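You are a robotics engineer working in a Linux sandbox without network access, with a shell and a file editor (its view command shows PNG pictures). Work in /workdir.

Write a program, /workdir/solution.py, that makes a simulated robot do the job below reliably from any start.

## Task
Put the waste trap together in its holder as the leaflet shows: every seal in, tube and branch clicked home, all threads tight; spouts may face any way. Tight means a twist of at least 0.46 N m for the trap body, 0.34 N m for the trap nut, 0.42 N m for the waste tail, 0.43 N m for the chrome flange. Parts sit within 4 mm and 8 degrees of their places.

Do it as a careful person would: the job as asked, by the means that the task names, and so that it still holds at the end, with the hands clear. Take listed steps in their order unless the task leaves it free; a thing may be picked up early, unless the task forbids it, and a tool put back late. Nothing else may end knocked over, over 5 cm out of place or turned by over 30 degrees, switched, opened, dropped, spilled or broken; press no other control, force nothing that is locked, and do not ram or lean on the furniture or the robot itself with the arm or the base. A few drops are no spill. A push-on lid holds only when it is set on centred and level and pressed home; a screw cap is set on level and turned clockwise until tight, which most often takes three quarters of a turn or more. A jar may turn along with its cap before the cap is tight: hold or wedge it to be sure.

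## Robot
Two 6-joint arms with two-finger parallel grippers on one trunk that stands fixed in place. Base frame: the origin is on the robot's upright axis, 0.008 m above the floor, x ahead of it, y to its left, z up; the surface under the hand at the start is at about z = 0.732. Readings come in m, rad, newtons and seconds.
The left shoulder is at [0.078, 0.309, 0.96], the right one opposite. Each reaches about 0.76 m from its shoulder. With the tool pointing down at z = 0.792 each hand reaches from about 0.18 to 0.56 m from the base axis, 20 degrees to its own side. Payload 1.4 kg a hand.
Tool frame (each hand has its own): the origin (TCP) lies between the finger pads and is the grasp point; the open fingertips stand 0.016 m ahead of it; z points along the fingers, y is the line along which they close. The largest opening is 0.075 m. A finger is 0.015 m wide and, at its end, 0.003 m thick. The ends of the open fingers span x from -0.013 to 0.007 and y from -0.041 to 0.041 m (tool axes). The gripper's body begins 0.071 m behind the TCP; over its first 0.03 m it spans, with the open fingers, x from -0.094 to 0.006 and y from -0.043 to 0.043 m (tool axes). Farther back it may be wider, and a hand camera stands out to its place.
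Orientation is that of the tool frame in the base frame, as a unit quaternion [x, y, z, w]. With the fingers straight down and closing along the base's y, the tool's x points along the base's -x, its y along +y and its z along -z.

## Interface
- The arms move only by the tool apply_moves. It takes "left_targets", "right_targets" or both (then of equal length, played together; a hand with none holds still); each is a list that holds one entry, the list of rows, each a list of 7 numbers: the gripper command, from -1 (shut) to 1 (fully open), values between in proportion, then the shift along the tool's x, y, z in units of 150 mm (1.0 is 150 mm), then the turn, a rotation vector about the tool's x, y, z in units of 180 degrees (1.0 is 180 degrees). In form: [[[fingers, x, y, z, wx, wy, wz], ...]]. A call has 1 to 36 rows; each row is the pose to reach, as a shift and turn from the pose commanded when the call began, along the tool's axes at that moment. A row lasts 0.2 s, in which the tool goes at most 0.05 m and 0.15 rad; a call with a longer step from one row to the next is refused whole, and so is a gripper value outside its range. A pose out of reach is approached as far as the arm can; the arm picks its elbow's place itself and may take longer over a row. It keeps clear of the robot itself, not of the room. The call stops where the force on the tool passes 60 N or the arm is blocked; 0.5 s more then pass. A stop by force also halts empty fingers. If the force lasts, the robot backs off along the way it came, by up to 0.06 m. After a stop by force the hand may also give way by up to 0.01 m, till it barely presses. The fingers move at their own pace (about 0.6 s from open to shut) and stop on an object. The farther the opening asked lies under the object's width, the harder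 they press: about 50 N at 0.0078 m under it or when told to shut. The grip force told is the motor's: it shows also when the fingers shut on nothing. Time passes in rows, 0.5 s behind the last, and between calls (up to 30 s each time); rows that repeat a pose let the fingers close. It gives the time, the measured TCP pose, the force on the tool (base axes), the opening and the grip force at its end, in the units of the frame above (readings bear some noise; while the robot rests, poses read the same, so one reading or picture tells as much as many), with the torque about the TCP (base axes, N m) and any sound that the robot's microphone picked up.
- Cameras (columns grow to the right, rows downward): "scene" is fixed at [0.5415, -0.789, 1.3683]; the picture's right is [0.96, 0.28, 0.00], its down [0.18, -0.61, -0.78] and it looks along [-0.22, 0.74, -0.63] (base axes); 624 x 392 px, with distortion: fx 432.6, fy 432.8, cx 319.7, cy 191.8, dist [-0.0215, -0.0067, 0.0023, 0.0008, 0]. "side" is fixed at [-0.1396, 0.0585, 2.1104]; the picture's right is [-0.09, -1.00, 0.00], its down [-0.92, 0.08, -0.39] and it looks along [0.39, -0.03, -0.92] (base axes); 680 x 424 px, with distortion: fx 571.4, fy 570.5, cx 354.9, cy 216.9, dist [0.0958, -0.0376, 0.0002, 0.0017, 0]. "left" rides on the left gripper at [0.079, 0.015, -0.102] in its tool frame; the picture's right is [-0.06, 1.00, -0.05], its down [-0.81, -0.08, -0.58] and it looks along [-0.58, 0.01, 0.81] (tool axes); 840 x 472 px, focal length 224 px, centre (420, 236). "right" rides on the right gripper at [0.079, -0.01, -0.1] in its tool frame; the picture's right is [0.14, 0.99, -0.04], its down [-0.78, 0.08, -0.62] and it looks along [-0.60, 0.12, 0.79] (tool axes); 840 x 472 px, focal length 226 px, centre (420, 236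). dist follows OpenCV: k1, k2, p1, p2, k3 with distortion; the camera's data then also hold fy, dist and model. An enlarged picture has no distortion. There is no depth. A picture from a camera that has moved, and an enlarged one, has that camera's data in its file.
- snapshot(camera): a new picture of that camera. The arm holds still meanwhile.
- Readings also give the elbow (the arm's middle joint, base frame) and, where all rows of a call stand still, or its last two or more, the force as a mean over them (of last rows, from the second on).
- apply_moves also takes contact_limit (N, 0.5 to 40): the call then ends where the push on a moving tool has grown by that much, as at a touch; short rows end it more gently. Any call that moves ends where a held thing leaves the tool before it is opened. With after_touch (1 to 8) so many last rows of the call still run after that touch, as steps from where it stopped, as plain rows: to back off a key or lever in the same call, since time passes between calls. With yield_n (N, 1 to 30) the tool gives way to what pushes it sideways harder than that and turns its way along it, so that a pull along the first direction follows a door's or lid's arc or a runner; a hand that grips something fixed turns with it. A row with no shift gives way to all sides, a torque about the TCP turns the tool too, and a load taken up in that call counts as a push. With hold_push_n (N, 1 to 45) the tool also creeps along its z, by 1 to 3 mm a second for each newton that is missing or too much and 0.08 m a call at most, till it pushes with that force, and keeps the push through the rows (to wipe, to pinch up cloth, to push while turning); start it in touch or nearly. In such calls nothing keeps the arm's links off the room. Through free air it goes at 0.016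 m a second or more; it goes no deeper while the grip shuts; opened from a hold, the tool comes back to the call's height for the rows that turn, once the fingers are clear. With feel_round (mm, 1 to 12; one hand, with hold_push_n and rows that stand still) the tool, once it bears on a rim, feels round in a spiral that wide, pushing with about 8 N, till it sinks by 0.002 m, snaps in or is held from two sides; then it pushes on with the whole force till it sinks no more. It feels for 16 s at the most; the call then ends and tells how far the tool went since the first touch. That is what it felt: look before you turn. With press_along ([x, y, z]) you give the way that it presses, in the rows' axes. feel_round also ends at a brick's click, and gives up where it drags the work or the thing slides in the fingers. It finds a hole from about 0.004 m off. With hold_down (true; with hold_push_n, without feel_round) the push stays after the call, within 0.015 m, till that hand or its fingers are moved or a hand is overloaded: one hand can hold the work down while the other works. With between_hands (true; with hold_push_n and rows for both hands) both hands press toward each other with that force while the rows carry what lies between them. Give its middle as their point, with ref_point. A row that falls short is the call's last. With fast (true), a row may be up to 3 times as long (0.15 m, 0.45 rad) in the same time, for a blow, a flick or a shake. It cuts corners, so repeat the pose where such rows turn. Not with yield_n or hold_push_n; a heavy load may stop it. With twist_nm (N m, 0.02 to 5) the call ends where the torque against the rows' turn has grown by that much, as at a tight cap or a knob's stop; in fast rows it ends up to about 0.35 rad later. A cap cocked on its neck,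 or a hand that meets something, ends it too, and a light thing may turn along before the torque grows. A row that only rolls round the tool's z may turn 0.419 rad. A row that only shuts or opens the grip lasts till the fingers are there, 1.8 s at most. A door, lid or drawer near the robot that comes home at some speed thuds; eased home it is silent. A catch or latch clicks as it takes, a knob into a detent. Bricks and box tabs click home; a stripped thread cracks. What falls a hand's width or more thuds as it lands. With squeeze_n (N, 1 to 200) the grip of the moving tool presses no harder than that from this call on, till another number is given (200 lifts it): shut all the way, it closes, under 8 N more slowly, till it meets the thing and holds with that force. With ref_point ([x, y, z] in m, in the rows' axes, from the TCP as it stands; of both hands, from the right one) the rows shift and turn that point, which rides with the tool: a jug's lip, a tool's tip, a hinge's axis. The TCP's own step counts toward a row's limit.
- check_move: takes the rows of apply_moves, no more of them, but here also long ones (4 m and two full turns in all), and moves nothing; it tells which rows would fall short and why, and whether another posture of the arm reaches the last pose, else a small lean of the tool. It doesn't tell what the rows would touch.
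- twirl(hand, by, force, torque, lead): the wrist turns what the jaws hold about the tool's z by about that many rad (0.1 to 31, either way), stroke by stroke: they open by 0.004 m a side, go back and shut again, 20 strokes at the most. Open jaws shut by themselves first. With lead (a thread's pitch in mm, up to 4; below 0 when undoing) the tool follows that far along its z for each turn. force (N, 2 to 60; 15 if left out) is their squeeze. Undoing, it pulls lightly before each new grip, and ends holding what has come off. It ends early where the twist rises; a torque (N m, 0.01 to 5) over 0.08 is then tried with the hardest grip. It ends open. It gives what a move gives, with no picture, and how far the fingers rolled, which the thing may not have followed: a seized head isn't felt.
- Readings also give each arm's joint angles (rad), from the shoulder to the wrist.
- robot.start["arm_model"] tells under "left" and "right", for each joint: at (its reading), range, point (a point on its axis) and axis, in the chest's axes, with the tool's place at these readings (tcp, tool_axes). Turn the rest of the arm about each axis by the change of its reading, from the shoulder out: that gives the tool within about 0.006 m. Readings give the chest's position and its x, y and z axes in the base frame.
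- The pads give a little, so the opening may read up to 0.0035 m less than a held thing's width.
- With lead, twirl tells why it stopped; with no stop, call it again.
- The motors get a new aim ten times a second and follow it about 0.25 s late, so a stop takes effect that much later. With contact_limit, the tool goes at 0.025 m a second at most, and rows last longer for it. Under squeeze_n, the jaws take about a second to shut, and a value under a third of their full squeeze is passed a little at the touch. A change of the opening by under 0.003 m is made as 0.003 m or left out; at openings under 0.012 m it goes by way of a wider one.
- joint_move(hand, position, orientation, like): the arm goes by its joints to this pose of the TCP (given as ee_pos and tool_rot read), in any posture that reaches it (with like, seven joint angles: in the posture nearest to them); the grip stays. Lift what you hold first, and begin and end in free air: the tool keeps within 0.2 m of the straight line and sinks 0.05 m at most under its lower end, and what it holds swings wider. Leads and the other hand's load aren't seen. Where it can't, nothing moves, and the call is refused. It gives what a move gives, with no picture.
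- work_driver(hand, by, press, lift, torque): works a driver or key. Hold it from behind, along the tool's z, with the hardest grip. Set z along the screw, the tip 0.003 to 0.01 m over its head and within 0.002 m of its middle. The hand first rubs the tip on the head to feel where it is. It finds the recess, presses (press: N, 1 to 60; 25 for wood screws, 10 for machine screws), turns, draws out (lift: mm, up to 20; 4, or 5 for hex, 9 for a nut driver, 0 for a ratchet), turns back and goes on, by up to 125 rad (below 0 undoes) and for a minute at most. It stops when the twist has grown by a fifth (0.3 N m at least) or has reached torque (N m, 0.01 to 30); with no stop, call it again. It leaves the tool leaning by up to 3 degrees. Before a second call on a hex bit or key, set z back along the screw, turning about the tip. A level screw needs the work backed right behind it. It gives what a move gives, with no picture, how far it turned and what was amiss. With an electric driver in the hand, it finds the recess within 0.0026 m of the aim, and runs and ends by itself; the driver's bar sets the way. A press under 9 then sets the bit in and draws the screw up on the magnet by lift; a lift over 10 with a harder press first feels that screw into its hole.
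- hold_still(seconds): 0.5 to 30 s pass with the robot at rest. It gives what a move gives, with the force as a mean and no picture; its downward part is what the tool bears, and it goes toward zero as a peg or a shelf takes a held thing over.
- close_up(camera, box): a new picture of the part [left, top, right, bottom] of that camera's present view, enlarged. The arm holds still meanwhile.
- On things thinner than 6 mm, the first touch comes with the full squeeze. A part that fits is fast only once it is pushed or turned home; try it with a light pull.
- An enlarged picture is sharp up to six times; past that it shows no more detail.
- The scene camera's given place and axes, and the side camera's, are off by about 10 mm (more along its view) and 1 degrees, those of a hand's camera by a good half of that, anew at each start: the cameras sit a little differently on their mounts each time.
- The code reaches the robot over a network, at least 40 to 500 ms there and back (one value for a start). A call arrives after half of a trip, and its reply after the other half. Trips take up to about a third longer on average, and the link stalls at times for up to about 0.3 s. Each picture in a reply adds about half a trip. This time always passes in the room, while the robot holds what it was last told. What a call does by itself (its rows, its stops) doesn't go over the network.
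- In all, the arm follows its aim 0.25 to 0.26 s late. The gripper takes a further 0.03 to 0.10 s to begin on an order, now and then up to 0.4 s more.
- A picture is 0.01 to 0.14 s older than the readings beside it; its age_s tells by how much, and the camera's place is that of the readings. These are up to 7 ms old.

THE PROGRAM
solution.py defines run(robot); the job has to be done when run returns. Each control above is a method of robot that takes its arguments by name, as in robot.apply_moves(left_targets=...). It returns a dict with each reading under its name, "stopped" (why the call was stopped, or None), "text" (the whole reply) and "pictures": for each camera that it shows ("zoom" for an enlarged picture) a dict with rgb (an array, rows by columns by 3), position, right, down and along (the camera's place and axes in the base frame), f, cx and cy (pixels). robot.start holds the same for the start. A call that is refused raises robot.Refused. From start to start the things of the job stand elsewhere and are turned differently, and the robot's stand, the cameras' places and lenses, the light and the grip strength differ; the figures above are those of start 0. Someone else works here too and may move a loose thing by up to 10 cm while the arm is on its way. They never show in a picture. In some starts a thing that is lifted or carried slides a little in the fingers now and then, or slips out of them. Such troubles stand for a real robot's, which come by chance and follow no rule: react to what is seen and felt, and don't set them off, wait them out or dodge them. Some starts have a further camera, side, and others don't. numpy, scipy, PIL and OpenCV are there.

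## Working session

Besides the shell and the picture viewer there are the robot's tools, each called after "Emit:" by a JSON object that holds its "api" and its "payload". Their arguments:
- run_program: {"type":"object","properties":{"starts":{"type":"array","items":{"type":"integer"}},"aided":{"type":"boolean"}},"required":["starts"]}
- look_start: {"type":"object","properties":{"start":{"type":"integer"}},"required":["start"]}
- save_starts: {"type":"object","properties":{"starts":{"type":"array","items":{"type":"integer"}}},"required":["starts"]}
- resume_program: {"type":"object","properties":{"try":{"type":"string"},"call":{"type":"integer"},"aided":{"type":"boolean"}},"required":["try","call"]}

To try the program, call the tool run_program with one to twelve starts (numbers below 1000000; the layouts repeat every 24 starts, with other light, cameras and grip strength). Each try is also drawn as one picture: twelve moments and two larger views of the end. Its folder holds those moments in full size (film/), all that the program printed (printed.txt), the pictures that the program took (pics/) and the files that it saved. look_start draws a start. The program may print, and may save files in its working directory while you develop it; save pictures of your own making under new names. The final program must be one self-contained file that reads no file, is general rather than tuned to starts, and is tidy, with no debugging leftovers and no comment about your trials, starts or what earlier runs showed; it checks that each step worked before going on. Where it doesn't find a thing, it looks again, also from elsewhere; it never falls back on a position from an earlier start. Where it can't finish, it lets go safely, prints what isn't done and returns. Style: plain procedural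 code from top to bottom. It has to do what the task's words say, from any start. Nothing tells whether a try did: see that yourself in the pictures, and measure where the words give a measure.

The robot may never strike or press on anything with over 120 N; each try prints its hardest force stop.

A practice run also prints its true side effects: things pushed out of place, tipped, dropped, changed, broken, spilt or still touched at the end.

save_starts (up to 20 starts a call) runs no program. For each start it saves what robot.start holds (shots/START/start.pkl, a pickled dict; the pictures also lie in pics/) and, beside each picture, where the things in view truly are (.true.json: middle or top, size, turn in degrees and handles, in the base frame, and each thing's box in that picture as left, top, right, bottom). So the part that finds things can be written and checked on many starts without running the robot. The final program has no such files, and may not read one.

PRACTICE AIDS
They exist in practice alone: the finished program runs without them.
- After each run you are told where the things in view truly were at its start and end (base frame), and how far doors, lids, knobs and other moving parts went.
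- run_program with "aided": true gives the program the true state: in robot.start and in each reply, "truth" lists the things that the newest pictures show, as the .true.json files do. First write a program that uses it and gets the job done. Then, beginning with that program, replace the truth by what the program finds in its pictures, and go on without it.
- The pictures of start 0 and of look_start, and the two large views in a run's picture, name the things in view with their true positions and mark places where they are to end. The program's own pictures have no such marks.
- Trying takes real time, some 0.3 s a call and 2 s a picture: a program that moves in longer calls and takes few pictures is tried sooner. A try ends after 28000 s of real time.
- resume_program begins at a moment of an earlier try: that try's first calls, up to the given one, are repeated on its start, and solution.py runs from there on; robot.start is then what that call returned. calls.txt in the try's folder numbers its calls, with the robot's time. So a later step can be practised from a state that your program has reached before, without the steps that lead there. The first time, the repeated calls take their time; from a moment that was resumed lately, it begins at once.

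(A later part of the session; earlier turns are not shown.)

```bash
cd /workdir && ls -la . src dev && wc -l src/*.py
```

```text
.:
total 116
drwxr-xr-x  9 agent agent  4096 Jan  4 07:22 .
drwxr-xr-x 22 root  root   4096 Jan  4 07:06 ..
-rw-r--r--  1 agent agent    39 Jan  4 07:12 .gitignore
drwxr-xr-x  2 agent agent  4096 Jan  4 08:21 __pycache__
drwxr-xr-x  2 agent agent  4096 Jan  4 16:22 dev
drwxr-xr-x  2 agent agent  4096 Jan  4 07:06 pics
drwxr-xr-x 38 agent agent  4096 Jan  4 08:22 runs
drwxr-xr-x 34 agent agent  4096 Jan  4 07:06 shots
-rw-r--r--  1 agent agent 70720 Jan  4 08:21 solution.py
drwxr-xr-x  2 agent agent  4096 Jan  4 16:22 src
drwxr-xr-x  3 agent agent  4096 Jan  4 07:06 start0

dev:
total 12508
drwxr-xr-x 2 agent agent    4096 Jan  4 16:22 .
drwxr-xr-x 9 agent agent    4096 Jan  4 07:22 ..
-rw-r--r-- 1 agent agent  770832 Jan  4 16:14 a.png
-rw-r--r-- 1 agent agent    2250 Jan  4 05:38 an1.py
-rw-r--r-- 1 agent agent    1145 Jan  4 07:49 an2.py
-rw-r--r-- 1 agent agent     571 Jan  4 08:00 an3.py
-rw-r--r-- 1 agent agent 1089709 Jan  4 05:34 b.png
-rw-r--r-- 1 agent agent    1576 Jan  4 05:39 ba.py
-rw-r--r-- 1 agent agent    2406 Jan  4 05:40 ba2.py
-rw-r--r-- 1 agent agent    2404 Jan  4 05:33 base0.py
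-rw-r--r-- 1 agent agent  863277 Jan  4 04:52 c.png
-rw-r--r-- 1 agent agent    4118 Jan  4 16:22 dbg.py
-rw-r--r-- 1 agent agent     934 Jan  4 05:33 e1.py
-rw-r--r-- 1 agent agent    1584 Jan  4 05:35 e2.py
-rw-r--r-- 1 agent agent    2892 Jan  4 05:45 e3.py
-rw-r--r-- 1 agent agent     855 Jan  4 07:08 e4.py
-rw-r--r-- 1 agent agent    1979 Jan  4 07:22 e5.py
-rw-r--r-- 1 agent agent     361 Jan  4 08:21 e6.py
-rw-r--r-- 1 agent agent    1841 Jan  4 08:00 e7.py
-rw-r--r-- 1 agent agent     742 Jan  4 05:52 f1.py
-rw-r--r-- 1 agent agent    1100 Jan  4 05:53 f2.py
-rw-r--r-- 1 agent agent   10085 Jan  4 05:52 fits.pkl
-rw-r--r-- 1 agent agent    1692 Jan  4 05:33 kin.py
-rwxr-xr-x 1 agent agent     139 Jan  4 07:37 last.sh
-rw-r--r-- 1 agent agent    3090 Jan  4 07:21 ld.py
-rwxr-xr-x 1 agent agent     181 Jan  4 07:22 mk.sh
-rw-r--r-- 1 agent agent     579 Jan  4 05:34 mont.py
-rw-r--r-- 1 agent agent    2685 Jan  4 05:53 prof.py
-rw-r--r-- 1 agent agent     309 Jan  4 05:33 r1.py
-rw-r--r-- 1 agent agent    1209 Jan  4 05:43 r2.py
-rw-r--r-- 1 agent agent     831 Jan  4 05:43 r3.py
-rw-r--r-- 1 agent agent     434 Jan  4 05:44 r4.py
-rw-r--r-- 1 agent agent 4855729 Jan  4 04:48 scenes0.png
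-rw-r--r-- 1 agent agent 5009903 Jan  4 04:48 scenes1.png
-rw-r--r-- 1 agent agent     942 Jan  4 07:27 sm.py
-rw-r--r-- 1 agent agent     218 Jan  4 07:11 t1.py
-rw-r--r-- 1 agent agent     944 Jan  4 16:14 t10.py
-rw-r--r-- 1 agent agent     725 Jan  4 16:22 t11.py
-rw-r--r-- 1 agent agent    1777 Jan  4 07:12 t2.py
-rw-r--r-- 1 agent agent     574 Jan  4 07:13 t3.py
-rw-r--r-- 1 agent agent     900 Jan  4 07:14 t4.py
-rw-r--r-- 1 agent agent    1261 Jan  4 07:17 t5.py
-rw-r--r-- 1 agent agent     667 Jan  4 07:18 t6.py
-rw-r--r-- 1 agent agent     817 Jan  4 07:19 t7.py
-rw-r--r-- 1 agent agent     519 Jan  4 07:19 t8.py
-rw-r--r-- 1 agent agent    1086 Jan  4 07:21 t9.py
-rw-r--r-- 1 agent agent     624 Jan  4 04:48 tab.py
-rw-r--r-- 1 agent agent     587 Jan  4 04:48 tab2.py
-rw-r--r-- 1 agent agent     545 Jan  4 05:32 tab3.py
-rw-r--r-- 1 agent agent     500 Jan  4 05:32 truth.py
-rw-r--r-- 1 agent agent    5530 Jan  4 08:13 x.py

src:
total 104
drwxr-xr-x 2 agent agent  4096 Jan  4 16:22 .
drwxr-xr-x 9 agent agent  4096 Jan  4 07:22 ..
-rw-r--r-- 1 agent agent  3922 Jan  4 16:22 a_kin.py
-rw-r--r-- 1 agent agent  8930 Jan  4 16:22 b_arm.py
-rw-r--r-- 1 agent agent  3432 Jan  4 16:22 d_shape.py
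-rw-r--r-- 1 agent agent 12731 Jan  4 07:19 e_fit.py
-rw-r--r-- 1 agent agent  5897 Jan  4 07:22 f_cal.py
-rw-r--r-- 1 agent agent 12756 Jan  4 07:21 g_find.py
-rw-r--r-- 1 agent agent 11387 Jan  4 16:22 h_plan.py
-rw-r--r-- 1 agent agent  1192 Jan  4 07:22 i_survey.py
-rw-r--r-- 1 agent agent  7644 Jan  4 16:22 j_work.py
-rw-r--r-- 1 agent agent 12260 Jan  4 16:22 k_fit.py
   92 src/a_kin.py
  193 src/b_arm.py
   54 src/d_shape.py
  242 src/e_fit.py
  113 src/f_cal.py
  243 src/g_find.py
  211 src/h_plan.py
   32 src/i_survey.py
  173 src/j_work.py
  275 src/k_fit.py
 1628 total
```

```bash
cd /workdir && cat src/a_kin.py src/b_arm.py
```

```text
import cv2
import numpy as np
from scipy import ndimage
from scipy.optimize import linear_sum_assignment
from scipy.spatial.transform import Rotation

MM = 0.001
DEG = np.pi / 180
UP = np.array([0.0, 0.0, 1.0])
HANDS = ("left", "right")
SIDE = {"left": 1, "right": -1}
FULL_GAP = 0.075
PINCH = np.array([0.0, 0.0, 0.008])  # the spot between the pads through which a held part's axis runs

# Arm: swing, shoulder, elbow, wrist pitch, wrist yaw, roll (the same signs for both arms).
UPPER_ARM, FOREARM, ELBOW_KINK = 0.264, 0.2522, 0.2402
WRIST_LINK, HAND_LINK, HAND_OFFSET = 0.074, 0.1664, 0.044
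JOINT_LOW = np.array([-2.0, -1.536, 0.45, -1.536, -1.536, -2.059])
JOINT_HIGH = np.array([2.0, 2.059, 3.054, 1.536, 1.536, 2.059])

# What the program knows: the robot, its last reply, the hands, the board and the parts.
world = {}


# ---------------------------------------------------------------- geometry

def unit(v):
    return v / np.maximum(np.linalg.norm(v, axis=-1, keepdims=True), 1e-12)


def turn(vector):
    return Rotation.from_rotvec(vector).as_matrix()


def turn_vector(matrix):
    return Rotation.from_matrix(matrix).as_rotvec()


def heading(angle):
    return np.stack([np.cos(angle), np.sin(angle), 0.0 * angle], -1)


def tool_axes(azimuth, lean):
    """Tool axes with a level closing line; the fingers lean from straight down toward the azimuth."""
    azimuth, lean = np.broadcast_arrays(np.asarray(azimuth, float), np.asarray(lean, float))
    ahead, cos, sin = heading(azimuth), np.cos(lean)[..., None], np.sin(lean)[..., None]
    return np.stack([-cos * ahead - sin * UP, heading(azimuth + np.pi / 2), sin * ahead - cos * UP], -1)


def shoulder(hand):
    return np.array([0.06, 0.3 * SIDE[hand], 0.96])


def arm_at(hand, q):
    """Tool position, tool axes, and the shoulder, elbow, wrist and hand joints' places."""
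    swing, lift, bend, pitch, yaw, roll = np.moveaxis(np.asarray(q, float), -1, 0)
    out, across = heading(swing), heading(swing + np.pi / 2)

    def direction(angle):
        return np.sin(angle)[..., None] * out + np.cos(angle)[..., None] * UP

    root = shoulder(hand) + 0.02 * out
    elbow = root + UPPER_ARM * direction(lift)
    wrist = elbow + FOREARM * direction(lift + bend - ELBOW_KINK)
    link, level_x = direction(lift + bend + pitch), direction(lift + bend + pitch + np.pi / 2)
    knuckle = wrist + WRIST_LINK * link
    z = np.cos(yaw)[..., None] * link + np.sin(yaw)[..., None] * across
    x = np.cos(roll)[..., None] * level_x + np.sin(roll)[..., None] * np.cross(z, level_x)
    axes = np.stack([x, np.cross(z, x), z], -1)
    return knuckle + HAND_LINK * z + HAND_OFFSET * x, axes, np.stack([root, elbow, wrist, knuckle], -2)


def joints_for(hand, position, axes):
    x, z = axes[..., 0], axes[..., 2]
    knuckle = position - HAND_LINK * z - HAND_OFFSET * x - shoulder(hand)
    swing = np.arctan2(knuckle[..., 1], knuckle[..., 0])
    out, across = heading(swing), heading(swing + np.pi / 2)
    yaw = np.arcsin(np.clip((z * across).sum(-1), -1, 1))
    link = np.arctan2((z * out).sum(-1), z[..., 2])
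    link = np.where(link < -np.pi / 4, link + 2 * np.pi, link)
    far = (knuckle * out).sum(-1) - 0.02 - WRIST_LINK * np.sin(link)
    high = knuckle[..., 2] - WRIST_LINK * np.cos(link)
    bend = np.arccos(np.clip((far ** 2 + high ** 2 - UPPER_ARM ** 2 - FOREARM ** 2) / (2 * UPPER_ARM * FOREARM), -1, 1))
    lift = np.arctan2(far, high) - np.arctan2(FOREARM * np.sin(bend), UPPER_ARM + FOREARM * np.cos(bend))
    level_x = np.cos(link)[..., None] * out - np.sin(link)[..., None] * UP
    roll = np.arctan2((x * np.cross(z, level_x)).sum(-1), (x * level_x).sum(-1))
    return np.stack([swing, lift, bend + ELBOW_KINK, link - lift - bend - ELBOW_KINK, yaw, roll], -1)


def joint_room(q):
    """How far, in rad, the joint that is nearest to an end of its range is from it."""
    return np.minimum(q - JOINT_LOW, JOINT_HIGH - q).min(-1)


# ---------------------------------------------------------------- readings and motion

JOINT_STIFFNESS = np.array([80.0, 80.0, 80.0, 10.0, 10.0, 10.0])  # N m per rad by which the command leads a joint
JOINT_LAG = np.array([0.22, 0.78, 0.66, 0.44, 0.4, 0.42]) * DEG  # how far friction holds a joint back
JOINT_DROOP = np.array([0, 0.18, 0.2, 0, 0, 0]) * DEG
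JOINT_PLAY = np.array([0.17, 0, 0, 0, 0, 0]) * DEG  # how far a link that gravity does not load trails its motor
JOINT_SAG = (0.5, 1.9, 2.1)  # degrees per metre of lever, for shoulder, elbow and wrist
WIND_UP = 0.05  # the gears give by this share of the command's lead


def call(control, **arguments):
    reply = getattr(world["robot"], control)(**arguments)
    if "time_s" in reply:
        world["reply"] = reply
    return reply


def reading(hand, name):
    return np.array(world["reply"][f"{hand}_{name}"], float)


def read_joints(hand):
    return joints_for(hand, reading(hand, "ee_pos"), Rotation.from_quat(reading(hand, "tool_rot")).as_matrix())


def trailing(hand):
    """How far the links are behind their motors."""
    return world[hand]["play"] + WIND_UP * (world[hand]["aim"] - read_joints(hand))


def joint_errors(hand, q, fit):
    """What the true joint angles have beyond the motors' readings: zero offsets and sag."""
    _, axes, (root, elbow, wrist, knuckle) = arm_at(hand, q)
    out, weight = heading(q[0]), knuckle + 0.06 * axes[:, 2]
    levers = np.array([0.0, (0.6 * elbow + 0.6 * wrist + weight - 2.2 * root) @ out,
                       (0.5 * wrist + weight - 1.5 * elbow) @ out, (weight - wrist) @ out, 0.0, 0.0])
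    return DEG * (fit[:6] + levers * np.array([0.0, *fit[12:15], 0.0, 0.0]))


def true_joints(hand):
    q = read_joints(hand) - trailing(hand)
    return q + joint_errors(hand, q, world[hand]["fit"])


def true_pose(hand):
    return arm_at(hand, true_joints(hand))[:2]


def motor_joints(hand, q):
    fit = world[hand]["fit"]
    return q - joint_errors(hand, q - joint_errors(hand, q, fit), fit)


def command(hand, waypoints, gap=None, grip=None, speed=1.0, rest=0, **options):
    """Lead the commanded joints through the waypoints, and return why the motion was stopped, if it was.

    The fingers go to the opening grip before the arm moves, or to the opening gap on the way.
    """
    state = world[hand]
    state["gap"] = next(opening for opening in (grip, gap, state["gap"]) if opening is not None)
    line = [state["aim"]] * (1 if grip is None else 2)
    for q in waypoints:
        q = np.clip(q, JOINT_LOW, JOINT_HIGH)
        positions, axes, _ = arm_at(hand, np.linspace(line[-1], q, 9))
        shift = np.linalg.norm(np.diff(positions, axis=0), axis=1).max()
        swing = np.linalg.norm(turn_vector(axes[1:] @ axes[:-1].transpose(0, 2, 1)), axis=1).max()
        steps = max(1, int(np.ceil(8 * max(shift / 0.045, swing / 0.14) / speed)))
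        line += list(np.linspace(line[-1], q, steps + 1)[1:])
    line = line[1:] + [line[-1]] * rest
    for first in range(0, len(line), 36):
        chunk = np.array(line[first:first + 36])
        origin, frame, _ = arm_at(hand, state["aim"])
        positions, axes, _ = arm_at(hand, chunk)
        rows = np.c_[np.full(len(chunk), 2 * state["gap"] / FULL_GAP - 1), (positions - origin) @ frame / 0.15,
                     turn_vector(frame.T @ axes) / np.pi]
        reply = call("apply_moves", **{f"{hand}_targets": [rows.tolist()]}, **options)
        for aim in chunk:
            lead = state["lead"] + aim - state["aim"]
            state.update(aim=aim, lead=np.clip(lead, -JOINT_LAG, JOINT_LAG))
            state["play"] = np.clip(state["play"] + lead - state["lead"], -JOINT_PLAY, JOINT_PLAY)
        if reply["stopped"]:
            state.update(aim=read_joints(hand), lead=0.0)
            return reply["stopped"]
    return None


def lead_for_push(hand, q):
    """How far the command must lead the joints for each newton that the fingers are to push down."""
    positions, axes, _ = arm_at(hand, np.vstack([q, q + 1e-5 * np.eye(6)]))
    heights = (positions + axes @ PINCH)[:, 2]
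    return (heights[0] - heights[1:]) / 1e-5 / JOINT_STIFFNESS


def go(hand, waypoints, push=0.0, **options):
    """Move through true joint angles, leading each joint by what its friction holds back; push is in newtons."""
    path, last = [], read_joints(hand) - trailing(hand)
    way = world[hand]["lead"] / JOINT_LAG
    for q, force in zip(waypoints, np.broadcast_to(push, len(waypoints))):
        motors = motor_joints(hand, q)
        way, last = np.clip(way + (motors - last) / (0.12 * DEG), -1, 1), motors
        path.append(motors + (JOINT_LAG + JOINT_PLAY) * way - JOINT_DROOP + force * lead_for_push(hand, q))
    return command(hand, path, **options)


def off_by(hand, q):
    """How far the tool is from where the true joint angles q would have it; a degree counts as a millimetre."""
    (now, now_axes), (position, axes, _) = true_pose(hand), arm_at(hand, q)
    return max(np.linalg.norm(now - position), np.linalg.norm(turn_vector(axes @ now_axes.T)) * MM / DEG)


def settle(hand, q, within=1.4 * MM, tries=4):
    """Correct the command until the readings show the true joint angles q."""
    for _ in range(tries):
        if off_by(hand, q) < within:
            break
        missing = q - true_joints(hand)
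        lead = world[hand]["aim"] - read_joints(hand) + world[hand]["play"] + JOINT_DROOP
        slack = np.clip(1.05 * JOINT_LAG + JOINT_PLAY - lead * np.sign(missing), 0, None) * np.sign(missing)
        start = world[hand]["aim"] + slack * np.clip(np.abs(missing) / (0.12 * DEG), 0, 1)
        if command(hand, [start + share * missing for share in (0.3, 0.8)]):
            break


def rise(hand, height, **options):
    position, axes = true_pose(hand)
    return go(hand, [joints_for(hand, position + share * height * UP, axes) for share in (0.15, 0.5, 0.85, 1)], **options)


def wake(robot):
    world.clear()
    world.update(robot=robot, reply=robot.start, fitted=["trap cup"], missing=set())
    for hand in HANDS:
        model, picture = robot.start["arm_model"][hand], robot.start["pictures"][hand]
        axes = Rotation.from_matrix(np.transpose(model["tool_axes"])).as_matrix()
        position = np.add(model["tcp"], robot.start["chest position"])
        world[hand] = dict(aim=read_joints(hand), lead=0.0, play=0.0, gap=FULL_GAP, load=None,
                           fit=np.r_[np.zeros(12), JOINT_SAG], lens=picture,
                           mount=(axes.T @ (picture["position"] - position), axes.T @ told_axes(picture)))


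# ---------------------------------------------------------------- cameras

def told_axes(picture):
    return Rotation.from_matrix(np.transpose([picture["right"], picture["down"], picture["along"]])).as_matrix()


def camera_on(hand, q, fit):
    """Place and axes of a hand's camera at true joint angles."""
    position, axes, _ = arm_at(hand, q)
    place, frame = world[hand]["mount"]
    axes = axes @ turn(fit[9:12] * DEG)
    return position + axes @ (place + fit[6:9] * MM), axes @ frame


def locate_camera(view, fit=None):
    hand, q = view["hand"], view["motors"]
    fit = world[hand]["fit"] if fit is None else fit
    view["q"] = q + joint_errors(hand, q, fit)
    view["place"], view["axes"] = camera_on(hand, view["q"], fit)
    return view


def project(view, points):
    """Array coordinates (column, row) of points in a view."""
    seen = (points - view["place"]) @ view["axes"]
    return view["f"] * seen[..., :2] / np.maximum(seen[..., 2:], 1e-6) + view["centre"]


def rays(view, pixels):
    flat = (np.asarray(pixels, float) - view["centre"]) / view["f"]
    return unit(np.concatenate([flat, np.ones_like(flat[..., :1])], -1)) @ view["axes"].T


def look(hand, around=None):
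    """A picture of the hand's camera, enlarged on the points given."""
    if around is None:
        picture = call("snapshot", camera=hand)["pictures"][hand]
    else:
        lens = world[hand]["lens"]
        size = np.array(lens["rgb"].shape[1::-1])
        wide = locate_camera(dict(hand=hand, motors=read_joints(hand), f=lens["f"], centre=size / 2))
        pixels = np.clip(project(wide, np.reshape(around, (-1, 3))), 0, size)
        half = size / 2 * np.clip((np.ptp(pixels, axis=0) / size).max(), 1 / 6, 0.95)
        middle = np.clip((pixels.min(0) + pixels.max(0)) / 2, half, size - half)
        box = [int(round(v)) for v in (*(middle - half), *(middle + half))]
        picture = call("close_up", camera=hand, box=box)["pictures"]["zoom"]
    place, frame = world[hand]["mount"]
    axes = told_axes(picture) @ frame.T
    return locate_camera(dict(hand=hand, rgb=picture["rgb"], f=picture["f"], gap=float(reading(hand, "finger_gap")),
                              centre=np.array([picture["cx"], picture["cy"]]) - 0.5,
                              motors=joints_for(hand, picture["position"] - axes @ place, axes) - trailing(hand)))
```

```bash
cd /workdir && cat src/d_shape.py src/e_fit.py src/f_cal.py
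```

```text
# ---------------------------------------------------------------- the parts

def ring(inner, outer, height):
    return [(inner, 0), (outer, 0), (outer, height), (inner, height)]


# Half sections of the parts, (radius, height) in mm.
SECTIONS = {
    "trap cup": [(0, 18), (29.6, 18), (29.6, 36), (25.3, 36), (25.3, 52), (21.9, 52), (21.9, 19), (0, 19)],
    "black cup seal": ring(26.0, 29.6, 4),
    "trap body": [(26.2, 0), (29.4, 0), (29.4, 14.6), (27.6, 14.6), (27.6, 45.9), (22.5, 51), (20.65, 51), (20.65, 65),
                  (16.35, 65), (16.35, 29)],
    "dip tube": ring(13.3, 16, 70),
    "red pipe seal": ring(16.6, 20, 5),
    "yellow slip ring": ring(16.5, 20, 4),
    "trap nut": [(21.3, 0), (25.4, 0), (25.4, 22), (23.4, 24), (16.45, 24), (16.45, 20.8), (21.3, 20.8)],
    "hose branch": [(16.6, 0), (20.6, 0), (20.6, 37.9), (25.5, 37.9), (25.5, 41), (20.7, 41), (20.7, 56), (13.3, 56),
                    (13.3, 20)],
    "blue washer": ring(21.25, 25.5, 4),
    "waste tail": [(21.4, 0), (25.4, 0), (25.4, 19), (19.4, 19), (19.4, 42), (16.25, 42), (16.25, 15), (21.4, 15)],
    "overflow collar": ring(19.95, 25.5, 20),
    "orange sink seal": ring(20.15, 27, 6),
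    "chrome flange": [(12.85, 0), (15.4, 0), (15.4, 20), (29, 20), (29, 26.5), (27.4, 28), (16, 28), (12.85, 24.9)],
    "basin stopper": [(0, 0), (11.4, 0), (11.4, 9.8), (19, 9.8), (19, 12.8), (16.5, 14.9), (7.5, 14.9), (7.5, 25.9),
                      (5.9, 27.5), (0, 27.5)],
}

# Spouts: height of the centre line, radius, reach from the part's axis.
SPOUTS = {"trap body": (30 * MM, 14 * MM, 52 * MM), "hose branch": (20 * MM, 10 * MM, 48 * MM),
          "overflow collar": (10 * MM, 7.5 * MM, 45 * MM)}
# The thin rings are laid out on wooden bars.
RINGS = ("black cup seal", "red pipe seal", "yellow slip ring", "blue washer", "orange sink seal")
BAR_HEIGHT = 8 * MM
# Tints (see tint) and their spreads; the parts not listed are white.
WHITE = (0, -0.03, 5.3), (0.15, 0.18, 0.55)
GREY = (0, 0, 4.9), (0.15, 0.18, 0.42)
BLACK = (-0.1, -0.08, 3.7), (0.36, 0.3, 0.55)
TINTS = {"black cup seal": BLACK, "basin stopper": BLACK, "dip tube": GREY, "overflow collar": GREY,
         "chrome flange": ((0, -0.05, 5.1), (0.22, 0.28, 0.9)), "red pipe seal": ((1.0, -0.3, 4.3), (0.33, 0.6, 0.6)),
         "orange sink seal": ((0.5, -0.9, 5.05), (0.17, 0.7, 0.5)), "yellow slip ring": ((0.06, -0.8, 5.35), (0.13, 0.45, 0.5)),
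         "blue washer": ((-0.65, 0.5, 4.8), (0.4, 0.25, 0.6))}
BOARD_HALF = np.array([0.1725, 0.38])
# In the leaflet's order: the part over or into whose rim each one goes, and how far under that rim its foot ends, in mm.
SEATS = {"black cup seal": ("trap cup", 16), "trap body": ("trap cup", 12), "dip tube": ("trap body", 30),
         "red pipe seal": ("dip tube", 40), "yellow slip ring": ("dip tube", 35), "trap nut": ("dip tube", 52),
         "hose branch": ("dip tube", 20), "blue washer": ("hose branch", 15), "waste tail": ("hose branch", 11),
         "overflow collar": ("waste tail", 23), "orange sink seal": ("waste tail", 3), "chrome flange": ("waste tail", 17),
         "basin stopper": ("chrome flange", 10)}
GOES_INSIDE = ("dip tube", "chrome flange", "basin stopper")
CLICKS = ("dip tube", "hose branch")
TIGHT = {"trap body": 0.46, "trap nut": 0.34, "waste tail": 0.42, "chrome flange": 0.43}
MOUTHS = {"trap nut": 20.8 * MM}  # height of the edge that meets the rim, where this is not the foot


def section(name):
    return np.array(SECTIONS[name], float) * MM


def height_of(name):
    return section(name)[:, 1].max()


def radius_of(name):
    return section(name)[:, 0].max()


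def solid(name, foot, axis=UP):
    return dict(name=name, foot=np.array(foot, float), axis=np.array(axis, float), spout=np.zeros(3))


def middle_of(part):
    return part["foot"] + part["axis"] * height_of(part["name"]) / 2


def across_axes(axis):
    first = unit(np.cross(axis, [0.6, 0.8, 0.0] if abs(axis[2]) > 0.5 else UP))
    return first, np.cross(axis, first)


def box_around(part, margin):
    first, second = across_axes(part["axis"])
    angles = np.arange(8)[:, None] * np.pi / 4
    rim = (radius_of(part["name"]) + margin) * (np.cos(angles) * first + np.sin(angles) * second)
    return part["foot"] + np.r_[rim - margin * part["axis"], rim + (height_of(part["name"]) + margin) * part["axis"]]


def cylinders_of(part):
    """Cylinders (foot, axis, radius, length) that enclose a part and its spout."""
    shapes = [(part["foot"], part["axis"], radius_of(part["name"]), height_of(part["name"]))]
    if part["spout"].any():
        height, radius, reach = SPOUTS[part["name"]]
        shapes.append((part["foot"] + height * part["axis"] + 0.02 * part["spout"], part["spout"], radius, reach - 0.02))
    return shapes


def cylinder_distance(points, foot, axis, radius, length):
    offset = points - foot
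    along = offset @ axis
    out = np.sqrt(np.maximum(np.einsum("...i,...i", offset, offset) - along ** 2, 0)) - radius
    beyond = np.abs(along - length / 2) - length / 2
    return np.hypot(np.maximum(out, 0), np.maximum(beyond, 0)) + np.minimum(np.maximum(out, beyond), 0)


# ---------------------------------------------------------------- fitting a part's edges to a picture

def inside_part(part, points):
    filled = world.setdefault("filled", {})
    if part["name"] not in filled:
        corners = np.int32(np.round(section(part["name"]) / (0.1 * MM)))
        filled[part["name"]] = cv2.erode(cv2.fillPoly(np.zeros((800, 400), np.uint8), [corners + 2], 1), np.ones((5, 5))) > 0
    offset = points - part["foot"]
    height = offset @ part["axis"]
    radius = np.sqrt(np.maximum((offset ** 2).sum(-1) - height ** 2, 0))
    return filled[part["name"]][np.clip(height * 1e4 + 2.5, 0, 799).astype(int), np.clip(radius * 1e4 + 2.5, 5, 399).astype(int)]


def behind_hand(view, points):
    position, axes, _ = arm_at(view["hand"], view["q"])
    start = (points - position) @ axes
    way = (view["place"] - position) @ axes - start
    half = view["gap"] / 2
    pieces = [[(0, -side, 0, -half), (0, side, 0.35, half + 0.009), (1, 0, 0, 0.008), (0, 0, 1, 0.017), (-1, 0, 1, 0.019)]
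              for side in (-1, 1)]
    pieces.append([(0, 0, 1, -0.055), (1, 0, 0, 0.014), (0, 1, 0, 0.07), (0, -1, 0, 0.07), (-1, 0, 0, 0.1)])
    hidden = np.zeros(len(points), bool)
    for planes in map(np.array, pieces):
        slope = way @ planes[:, :3].T
        meet = (planes[:, 3] - start @ planes[:, :3].T) / np.where(np.abs(slope) < 1e-9, 1e-9, slope)
        hidden |= np.where(slope < 0, meet, 0).max(1) < np.where(slope >= 0, meet, 1).min(1)
    return hidden


def in_picture(view, points, border=3):
    pixels = project(view, points)
    return ((pixels > border) & (pixels < np.array(view["rgb"].shape[1::-1]) - 1 - border)).all(-1)


def visible_edges(part, view, others=(), spacing=1.5 * MM):
    """Points on the part's rims and flanks that the view can show, and the edges' directions there."""
    corners, axis = section(part["name"]), part["axis"]
    eye = view["place"] - part["foot"]
    toward = unit(eye - (eye @ axis) * axis)
    sideways, points, directions = np.cross(axis, toward), [], []
    for (radius, height), (next_radius, next_height) in zip(corners, np.roll(corners, -1, axis=0)):
        if radius > 0:
            angles = np.linspace(0, 2 * np.pi, int(2 * np.pi * radius / spacing), endpoint=False)[:, None]
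            points.append(height * axis + radius * (np.cos(angles) * toward + np.sin(angles) * sideways))
            directions.append(np.cos(angles) * sideways - np.sin(angles) * toward)
        if radius == next_radius > 0 and next_height - height > 2.5 * MM and eye @ toward > 1.5 * radius:
            heights = np.arange(height + spacing / 4, next_height, spacing / 2)[:, None]
            cos = radius / (eye @ toward)
            for side in (-1, 1):
                points.append(heights * axis + radius * (cos * toward + side * np.sqrt(1 - cos ** 2) * sideways))
                directions.append(axis + 0 * heights)
    points, directions = part["foot"] + np.concatenate(points), np.concatenate(directions)
    keep = in_picture(view, points) & ~behind_hand(view, points)
    points, directions = points[keep], directions[keep]
    lengths = np.r_[np.arange(0.5, 12, 0.7), np.arange(12, 90, 1.5)][:, None, None] * MM
    sight = points + lengths * unit(view["place"] - points)
    keep = ~np.any([inside_part(thing, sight).any(0) for thing in (part, *others)], axis=0)
    return points[keep], directions[keep]


def edge_normals(view, points, directions):
    along = unit(project(view, points + 0.1 * MM * directions) - project(view, points))
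    return along[..., ::-1] * [1, -1]


def edge_tensor(rgb, blur):
    """Products of the colour gradients, (xx, xy, yy) per pixel, in units of the picture's grain."""
    smooth = cv2.GaussianBlur(np.float32(rgb), (0, 0), blur)
    dx, dy = cv2.Scharr(smooth, -1, 1, 0) / 32, cv2.Scharr(smooth, -1, 0, 1) / 32
    tensor = np.stack([(dx * dx).sum(-1), (dx * dy).sum(-1), (dy * dy).sum(-1)], -1)
    return tensor / np.float32(4 * np.median(tensor[::3, ::3, 0] + tensor[::3, ::3, 2]) + 2.0)


def edge_strength(tensor, normals):
    x, y = normals[..., 0], normals[..., 1]
    across = tensor[..., 0] * x * x + 2 * tensor[..., 1] * x * y + tensor[..., 2] * y * y
    along = tensor[..., 0] + tensor[..., 2] - across
    return np.maximum(np.sqrt(np.maximum(across, 0)) - 1.5 * np.sqrt(np.maximum(along, 0)), 0)


def nearest_edges(view, pixels, normals, reach):
    """For each point, how many pixels along its normal the likeliest edge lies, and how clear that is."""
    if "tensor" not in view:
        view["tensor"] = edge_tensor(view["rgb"], 0.9)
    steps = np.arange(-np.ceil(reach) - 1, np.ceil(reach) + 1.5, 0.5)
    spots = np.float32(pixels[:, None] + steps[:, None] * normals[:, None])
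    strength = edge_strength(cv2.remap(view["tensor"], spots, None, cv2.INTER_LINEAR), normals[:, None])
    before, here, after = strength[:, :-2], strength[:, 1:-1], strength[:, 2:]
    clear = np.where((here >= before) & (here > after), here / (here + 2), 0)
    rows, best = np.arange(len(pixels)), (clear * np.exp(-0.7 * (steps[1:-1] / reach) ** 2)).argmax(1)
    before, here, after = before[rows, best], here[rows, best], after[rows, best]
    return steps[1:-1][best] + 0.25 * np.clip((after - before) / np.maximum(2 * here - before - after, 1e-6), -1, 1), clear[rows, best]


def pixels_per_metre(view, point):
    return view["f"] / ((point - view["place"]) @ view["axes"][:, 2])


def moved(part, shift, rotation=np.zeros(3), pivot=None):
    pivot, matrix = middle_of(part) if pivot is None else pivot, turn(rotation)
    return dict(part, foot=pivot + shift + matrix @ (part["foot"] - pivot), axis=matrix @ part["axis"], spout=matrix @ part["spout"])


def edge_maps(view, shrink):
    """For twelve directions, how much clearer than its surroundings an edge is at each pixel of the shrunk picture."""
    small = cv2.resize(view["rgb"], None, fx=shrink, fy=shrink, interpolation=cv2.INTER_AREA)
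    tensor, maps = edge_tensor(small, 0.8), []
    for angle in np.arange(12) * np.pi / 12:
        strength = edge_strength(tensor, np.float32([np.cos(angle), np.sin(angle)]))
        strength = strength / (strength + 2)
        maps.append(cv2.GaussianBlur(strength, (0, 0), 0.8) - cv2.GaussianBlur(strength, (0, 0), 5))
    return maps


def direction_bins(view, points, directions):
    normals = edge_normals(view, points, directions)
    return np.round(np.arctan2(normals[..., 1], normals[..., 0]) * 12 / np.pi).astype(int) % 12


def rough_shift(view, points, directions, sideways, depth):
    """The shift of some edges, within the limits across and along the view, that best covers the picture's edges."""
    if len(points) < 10:
        return np.zeros(3)
    centre = points.mean(0)
    shrink = min(1.0, 2000 / pixels_per_metre(view, centre))
    reach = int(sideways * shrink * pixels_per_metre(view, centre)) + 1
    maps = [np.pad(one, reach + 40) for one in edge_maps(view, shrink)]
    last_pixel = np.array(maps[0].shape[::-1]) - 2 * reach - 1
    bins, offsets = direction_bins(view, points, directions), np.arange(-reach, reach + 1)
    likely = 1 - 0.2 * (offsets[:, None] ** 2 + offsets ** 2) / reach ** 2
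    line, best = unit(centre - view["place"]), (-np.inf, np.zeros(3))
    for farther in np.linspace(-depth, depth, 2 * int(depth / (0.012 * np.linalg.norm(centre - view["place"]))) + 3):
        pixels = np.round((project(view, points + farther * line) + 0.5) * shrink - 0.5).astype(int) + 40
        total = np.zeros_like(likely)
        for (column, row), direction in zip(np.clip(pixels, 0, last_pixel), bins):
            total += maps[direction][row:row + len(offsets), column:column + len(offsets)]
        total *= likely * (1 - 0.1 * (farther / depth) ** 2)
        row, column = np.unravel_index(total.argmax(), total.shape)
        if total.max() > best[0]:
            there = centre + farther * line
            across = view["axes"][:, :2] @ offsets[[column, row]] / (shrink * pixels_per_metre(view, there))
            best = (total.max(), farther * line + across)
    return best[1]


def fit_edges(sightings, pivot, shift_spread, tilt_spread, reaches=(1.5, 1.0, 0.7, 0.5, 0.4)):
    """Shift and turn about the pivot that bring edges (view, points, directions) onto those in the pictures.

    The third result is the share of the edges that were found.
    """
    spread, total = np.r_[np.broadcast_to(shift_spread, 3), np.broadcast_to(tilt_spread, 3)], np.zeros(6)
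    sightings = [sighting for sighting in sightings if len(sighting[1]) >= 10]
    if not sightings:
        return total[:3], total[3:], 0.0
    for reach in reaches:
        matrix, slopes, misses, weights = turn(total[3:]), [], [], []
        for view, points, directions in sightings:
            levers, scale = (points - pivot) @ matrix.T, pixels_per_metre(view, pivot)
            points = pivot + total[:3] + levers
            pixels, normals = project(view, points), edge_normals(view, points, directions @ matrix.T)
            miss, clear = nearest_edges(view, pixels, normals, max(reach * MM * scale, 1.0 + reach))
            slope = np.transpose([((project(view, points + 1e-5 * e) - pixels) * normals).sum(1) * 1e5 for e in np.eye(3)])
            blur = max(0.35 * reach * MM * scale, 0.5)
            slopes.append(np.c_[slope, np.cross(levers, slope)] / blur)
            misses.append(miss / blur)
            weights.append(clear)
        slopes, misses, weights, step = np.concatenate(slopes), np.concatenate(misses), np.concatenate(weights), np.zeros(6)
        for _ in range(4):
            weighted = slopes * (0.3 * weights / (1 + (misses - slopes @ step) ** 2) ** 2)[:, None]
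            step = np.linalg.solve(weighted.T @ slopes + np.diag(spread ** -2.0), weighted.T @ misses - total / spread ** 2)
        total += step
    return total[:3], total[3:], float(np.mean(np.minimum(2 * weights, 1) * (np.abs(misses - slopes @ step) < 1.5)))


def group_edges(parts, view, others, spacing=1.5 * MM):
    edges = [visible_edges(part, view, [p for p in (*parts, *others) if p is not part], spacing) for part in parts]
    return np.concatenate([e[0] for e in edges]), np.concatenate([e[1] for e in edges])


def refine(parts, views, others=(), shift_spread=5 * MM, tilt_spread=0.5 * DEG, **options):
    """Move a rigid group of parts onto the edges in the views. Returns it and the share of its edges that were found."""
    pivot = middle_of(parts[-1])
    sightings = [(view, *group_edges(parts, view, others)) for view in views]
    shift, rotation, share = fit_edges(sightings, pivot, shift_spread, tilt_spread, **options)
    return [moved(part, shift, rotation, pivot) for part in parts], share


def measure(parts, view, others=(), sideways=8 * MM, depth=8 * MM, tilt_spread=0.5 * DEG):
    """Find a rigid group of parts near where it is expected in a view."""
    shift = rough_shift(view, *group_edges(parts, view, others, 2 * MM), sideways, depth)
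    return refine([moved(part, shift) for part in parts], [view], others, tilt_spread=tilt_spread)


# ---------------------------------------------------------------- self-calibration

# Poses from which the left hand looks over the board: x, y, z, azimuth, lean. The right hand mirrors them.
SURVEY_POSES = [(0.33, 0.33, 0.96, 5, 0), (0.40, 0.36, 0.93, 80, -25), (0.47, 0.20, 0.93, 45, 25),
                (0.38, 0.10, 0.91, 55, -15), (0.27, 0.12, 0.90, -15, 0), (0.41, 0.03, 0.91, -30, 10),
                (0.52, 0.15, 0.97, -25, 30), (0.50, 0.10, 0.90, 10, 50), (0.43, 0.20, 0.91, -110, -20), (0.50, 0.36, 0.93, -60, 20)]
PARK = np.array([0.9, -0.1, 1.75, 1.3, 0.0, 0.0])
# An arm's fit: six joint offsets (degrees), its camera's shift (mm) and turn (degrees), and the sag of three joints.
FIT_SPREAD = np.array([2.0] * 6 + [0.3] * 3 + [0.6] * 3 + [0.6] * 3)
FINGER_OUTLINE = np.array([(6.6, 16.3, -31.3), (6.4, 7.6, -10.3), (6.6, 2.4, 16.3), (5.6, 0, 16.5), (-6.3, 0, 15.8),
                           (-31, 0.8, -12)]) * MM


def park_joints(hand):
    return PARK * [SIDE[hand], 1, 1, 1, 1, 1]


def survey_joints(hand, pose):
    x, y, z, azimuth, lean = pose
    return joints_for(hand, np.array([x, y * SIDE[hand], z]), tool_axes(azimuth * SIDE[hand] * DEG, lean * DEG))


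def clear_of_hand(view):
    """A mask of the pixels that do not show the camera's own hand."""
    position, axes, _ = arm_at(view["hand"], view["q"])
    outline = np.array([[0.007, 0.05, 0.025], [0.01, 0.075, -0.06], [0.01, 0.075, -0.14]])
    outline = project(view, position + np.r_[outline, outline[::-1] * [1, -1, 1]] @ axes.T)
    return cv2.fillPoly(np.ones(view["rgb"].shape[:2], np.uint8), [np.int32(outline)], 0)


def features(view):
    gray, mask = cv2.cvtColor(view["rgb"], cv2.COLOR_RGB2GRAY), clear_of_hand(view)
    points, codes = cv2.SIFT_create(2000, contrastThreshold=0.015, enable_precise_upscale=True).detectAndCompute(gray, mask)
    flat = (np.array([point.pt for point in points]) - view["centre"]) / view["f"]
    return np.c_[flat, np.ones(len(flat))], np.sqrt(codes / codes.sum(1, keepdims=True))


def shared_features(views):
    """Pairs of sight lines, in their cameras' axes, that two views have of one spot."""
    found, pairs = [features(view) for view in views], []
    for i, (lines_i, codes_i) in enumerate(found):
        for j, (lines_j, codes_j) in enumerate(found[:i]):
            distance = 2 - 2 * codes_i @ codes_j.T
            best, (first, second) = distance.argmin(1), np.partition(distance, 1, axis=1)[:, :2].T
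            good = (first < 0.62 * second) & (distance.argmin(0)[best] == np.arange(len(best)))
            a, b = lines_i[good], lines_j[best[good]]
            near = np.abs(miss_angles(views[i], views[j], unit(a), unit(b))) < 9 * DEG
            if near.sum() < 20:
                continue
            _, agree = cv2.findEssentialMat(a[near, :2], b[near, :2], np.eye(3), cv2.RANSAC, 0.999, 1.2 / views[i]["f"])
            if agree is not None and agree.sum() >= 15:
                chosen = np.flatnonzero(near)[agree.ravel() > 0]
                chosen = chosen[::1 + len(chosen) // 80]
                pairs.append((i, j, unit(a[chosen]), unit(b[chosen])))
    return pairs


def miss_angles(one, other, a, b):
    """By what angle sight lines of two views miss each other."""
    base, a, b = unit(other["place"] - one["place"]), a @ one["axes"].T, b @ other["axes"].T
    normal_a, normal_b = np.cross(base, a), np.cross(base, b)
    return (normal_a * b).sum(1) / np.sqrt((normal_a ** 2).sum(1) + (normal_b ** 2).sum(1) + 1e-3)


def robust_fit(residuals, start, spread, scales, step=1e-3):
    """Gauss-Newton with a prior about the start and a Cauchy loss whose scale shrinks."""
    values = np.array(start, float)
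    for scale in scales:
        now = residuals(values)
        slopes = np.transpose([(residuals(values + step * e) - now) / step for e in np.eye(len(values))])
        weighted = slopes / (1 + (now / scale) ** 2)[:, None]
        values = values - np.linalg.solve(weighted.T @ slopes + np.diag(spread ** -2.0),
                                          weighted.T @ now + (values - start) / spread ** 2)
    return values


def finger_edges(hand, q, gap):
    position, axes, _ = arm_at(hand, q)
    sides = np.diff(FINGER_OUTLINE, axis=0)
    counts = np.ceil(np.linalg.norm(sides, axis=1) / (1.4 * MM)).astype(int)
    shares = np.concatenate([(np.arange(count) + 0.5) / count for count in counts])[:, None]
    directions = np.repeat(sides, counts, axis=0)
    points = np.repeat(FINGER_OUTLINE[:-1], counts, axis=0) + shares * directions + [0, gap / 2, 0]
    return position + np.r_[points, points * [1, -1, 1]] @ axes.T, unit(np.r_[directions, directions * [1, -1, 1]]) @ axes.T


def calibrate_mount(view):
    """Find where a camera sits on its hand from the fingers' outline in its picture."""
    hand = view["hand"]
    position, axes, _ = arm_at(hand, view["q"])
    points, directions = finger_edges(hand, view["q"], view["gap"])
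    rough = rough_shift(view, points, directions, 22 * MM, 20 * MM)
    shift, _, share = fit_edges([(view, points + rough, directions)], position + rough, 5 * MM, 0.6 * DEG)
    if share > 0.6:
        world[hand]["fit"][6:9] -= (rough + shift) @ axes / MM
    return share > 0.6


def calibrate(views):
    """Fit both arms' joint errors and camera mounts so that the sight lines of all views meet."""
    pairs = shared_features(views)

    def residuals(values):
        for view in views:
            locate_camera(view, values.reshape(2, -1)[HANDS.index(view["hand"])])
        return np.concatenate([miss_angles(views[i], views[j], a, b) for i, j, a, b in pairs]) / (0.25 * DEG)

    values = robust_fit(residuals, np.concatenate([world[hand]["fit"] for hand in HANDS]), np.tile(FIT_SPREAD, 2), [10, 5, 3, 2, 1, 0.7, 0.5, 0.5])
    for hand, fit in zip(HANDS, values.reshape(2, -1)):
        world[hand]["fit"] = fit
    return np.median(np.abs(residuals(values)))
```

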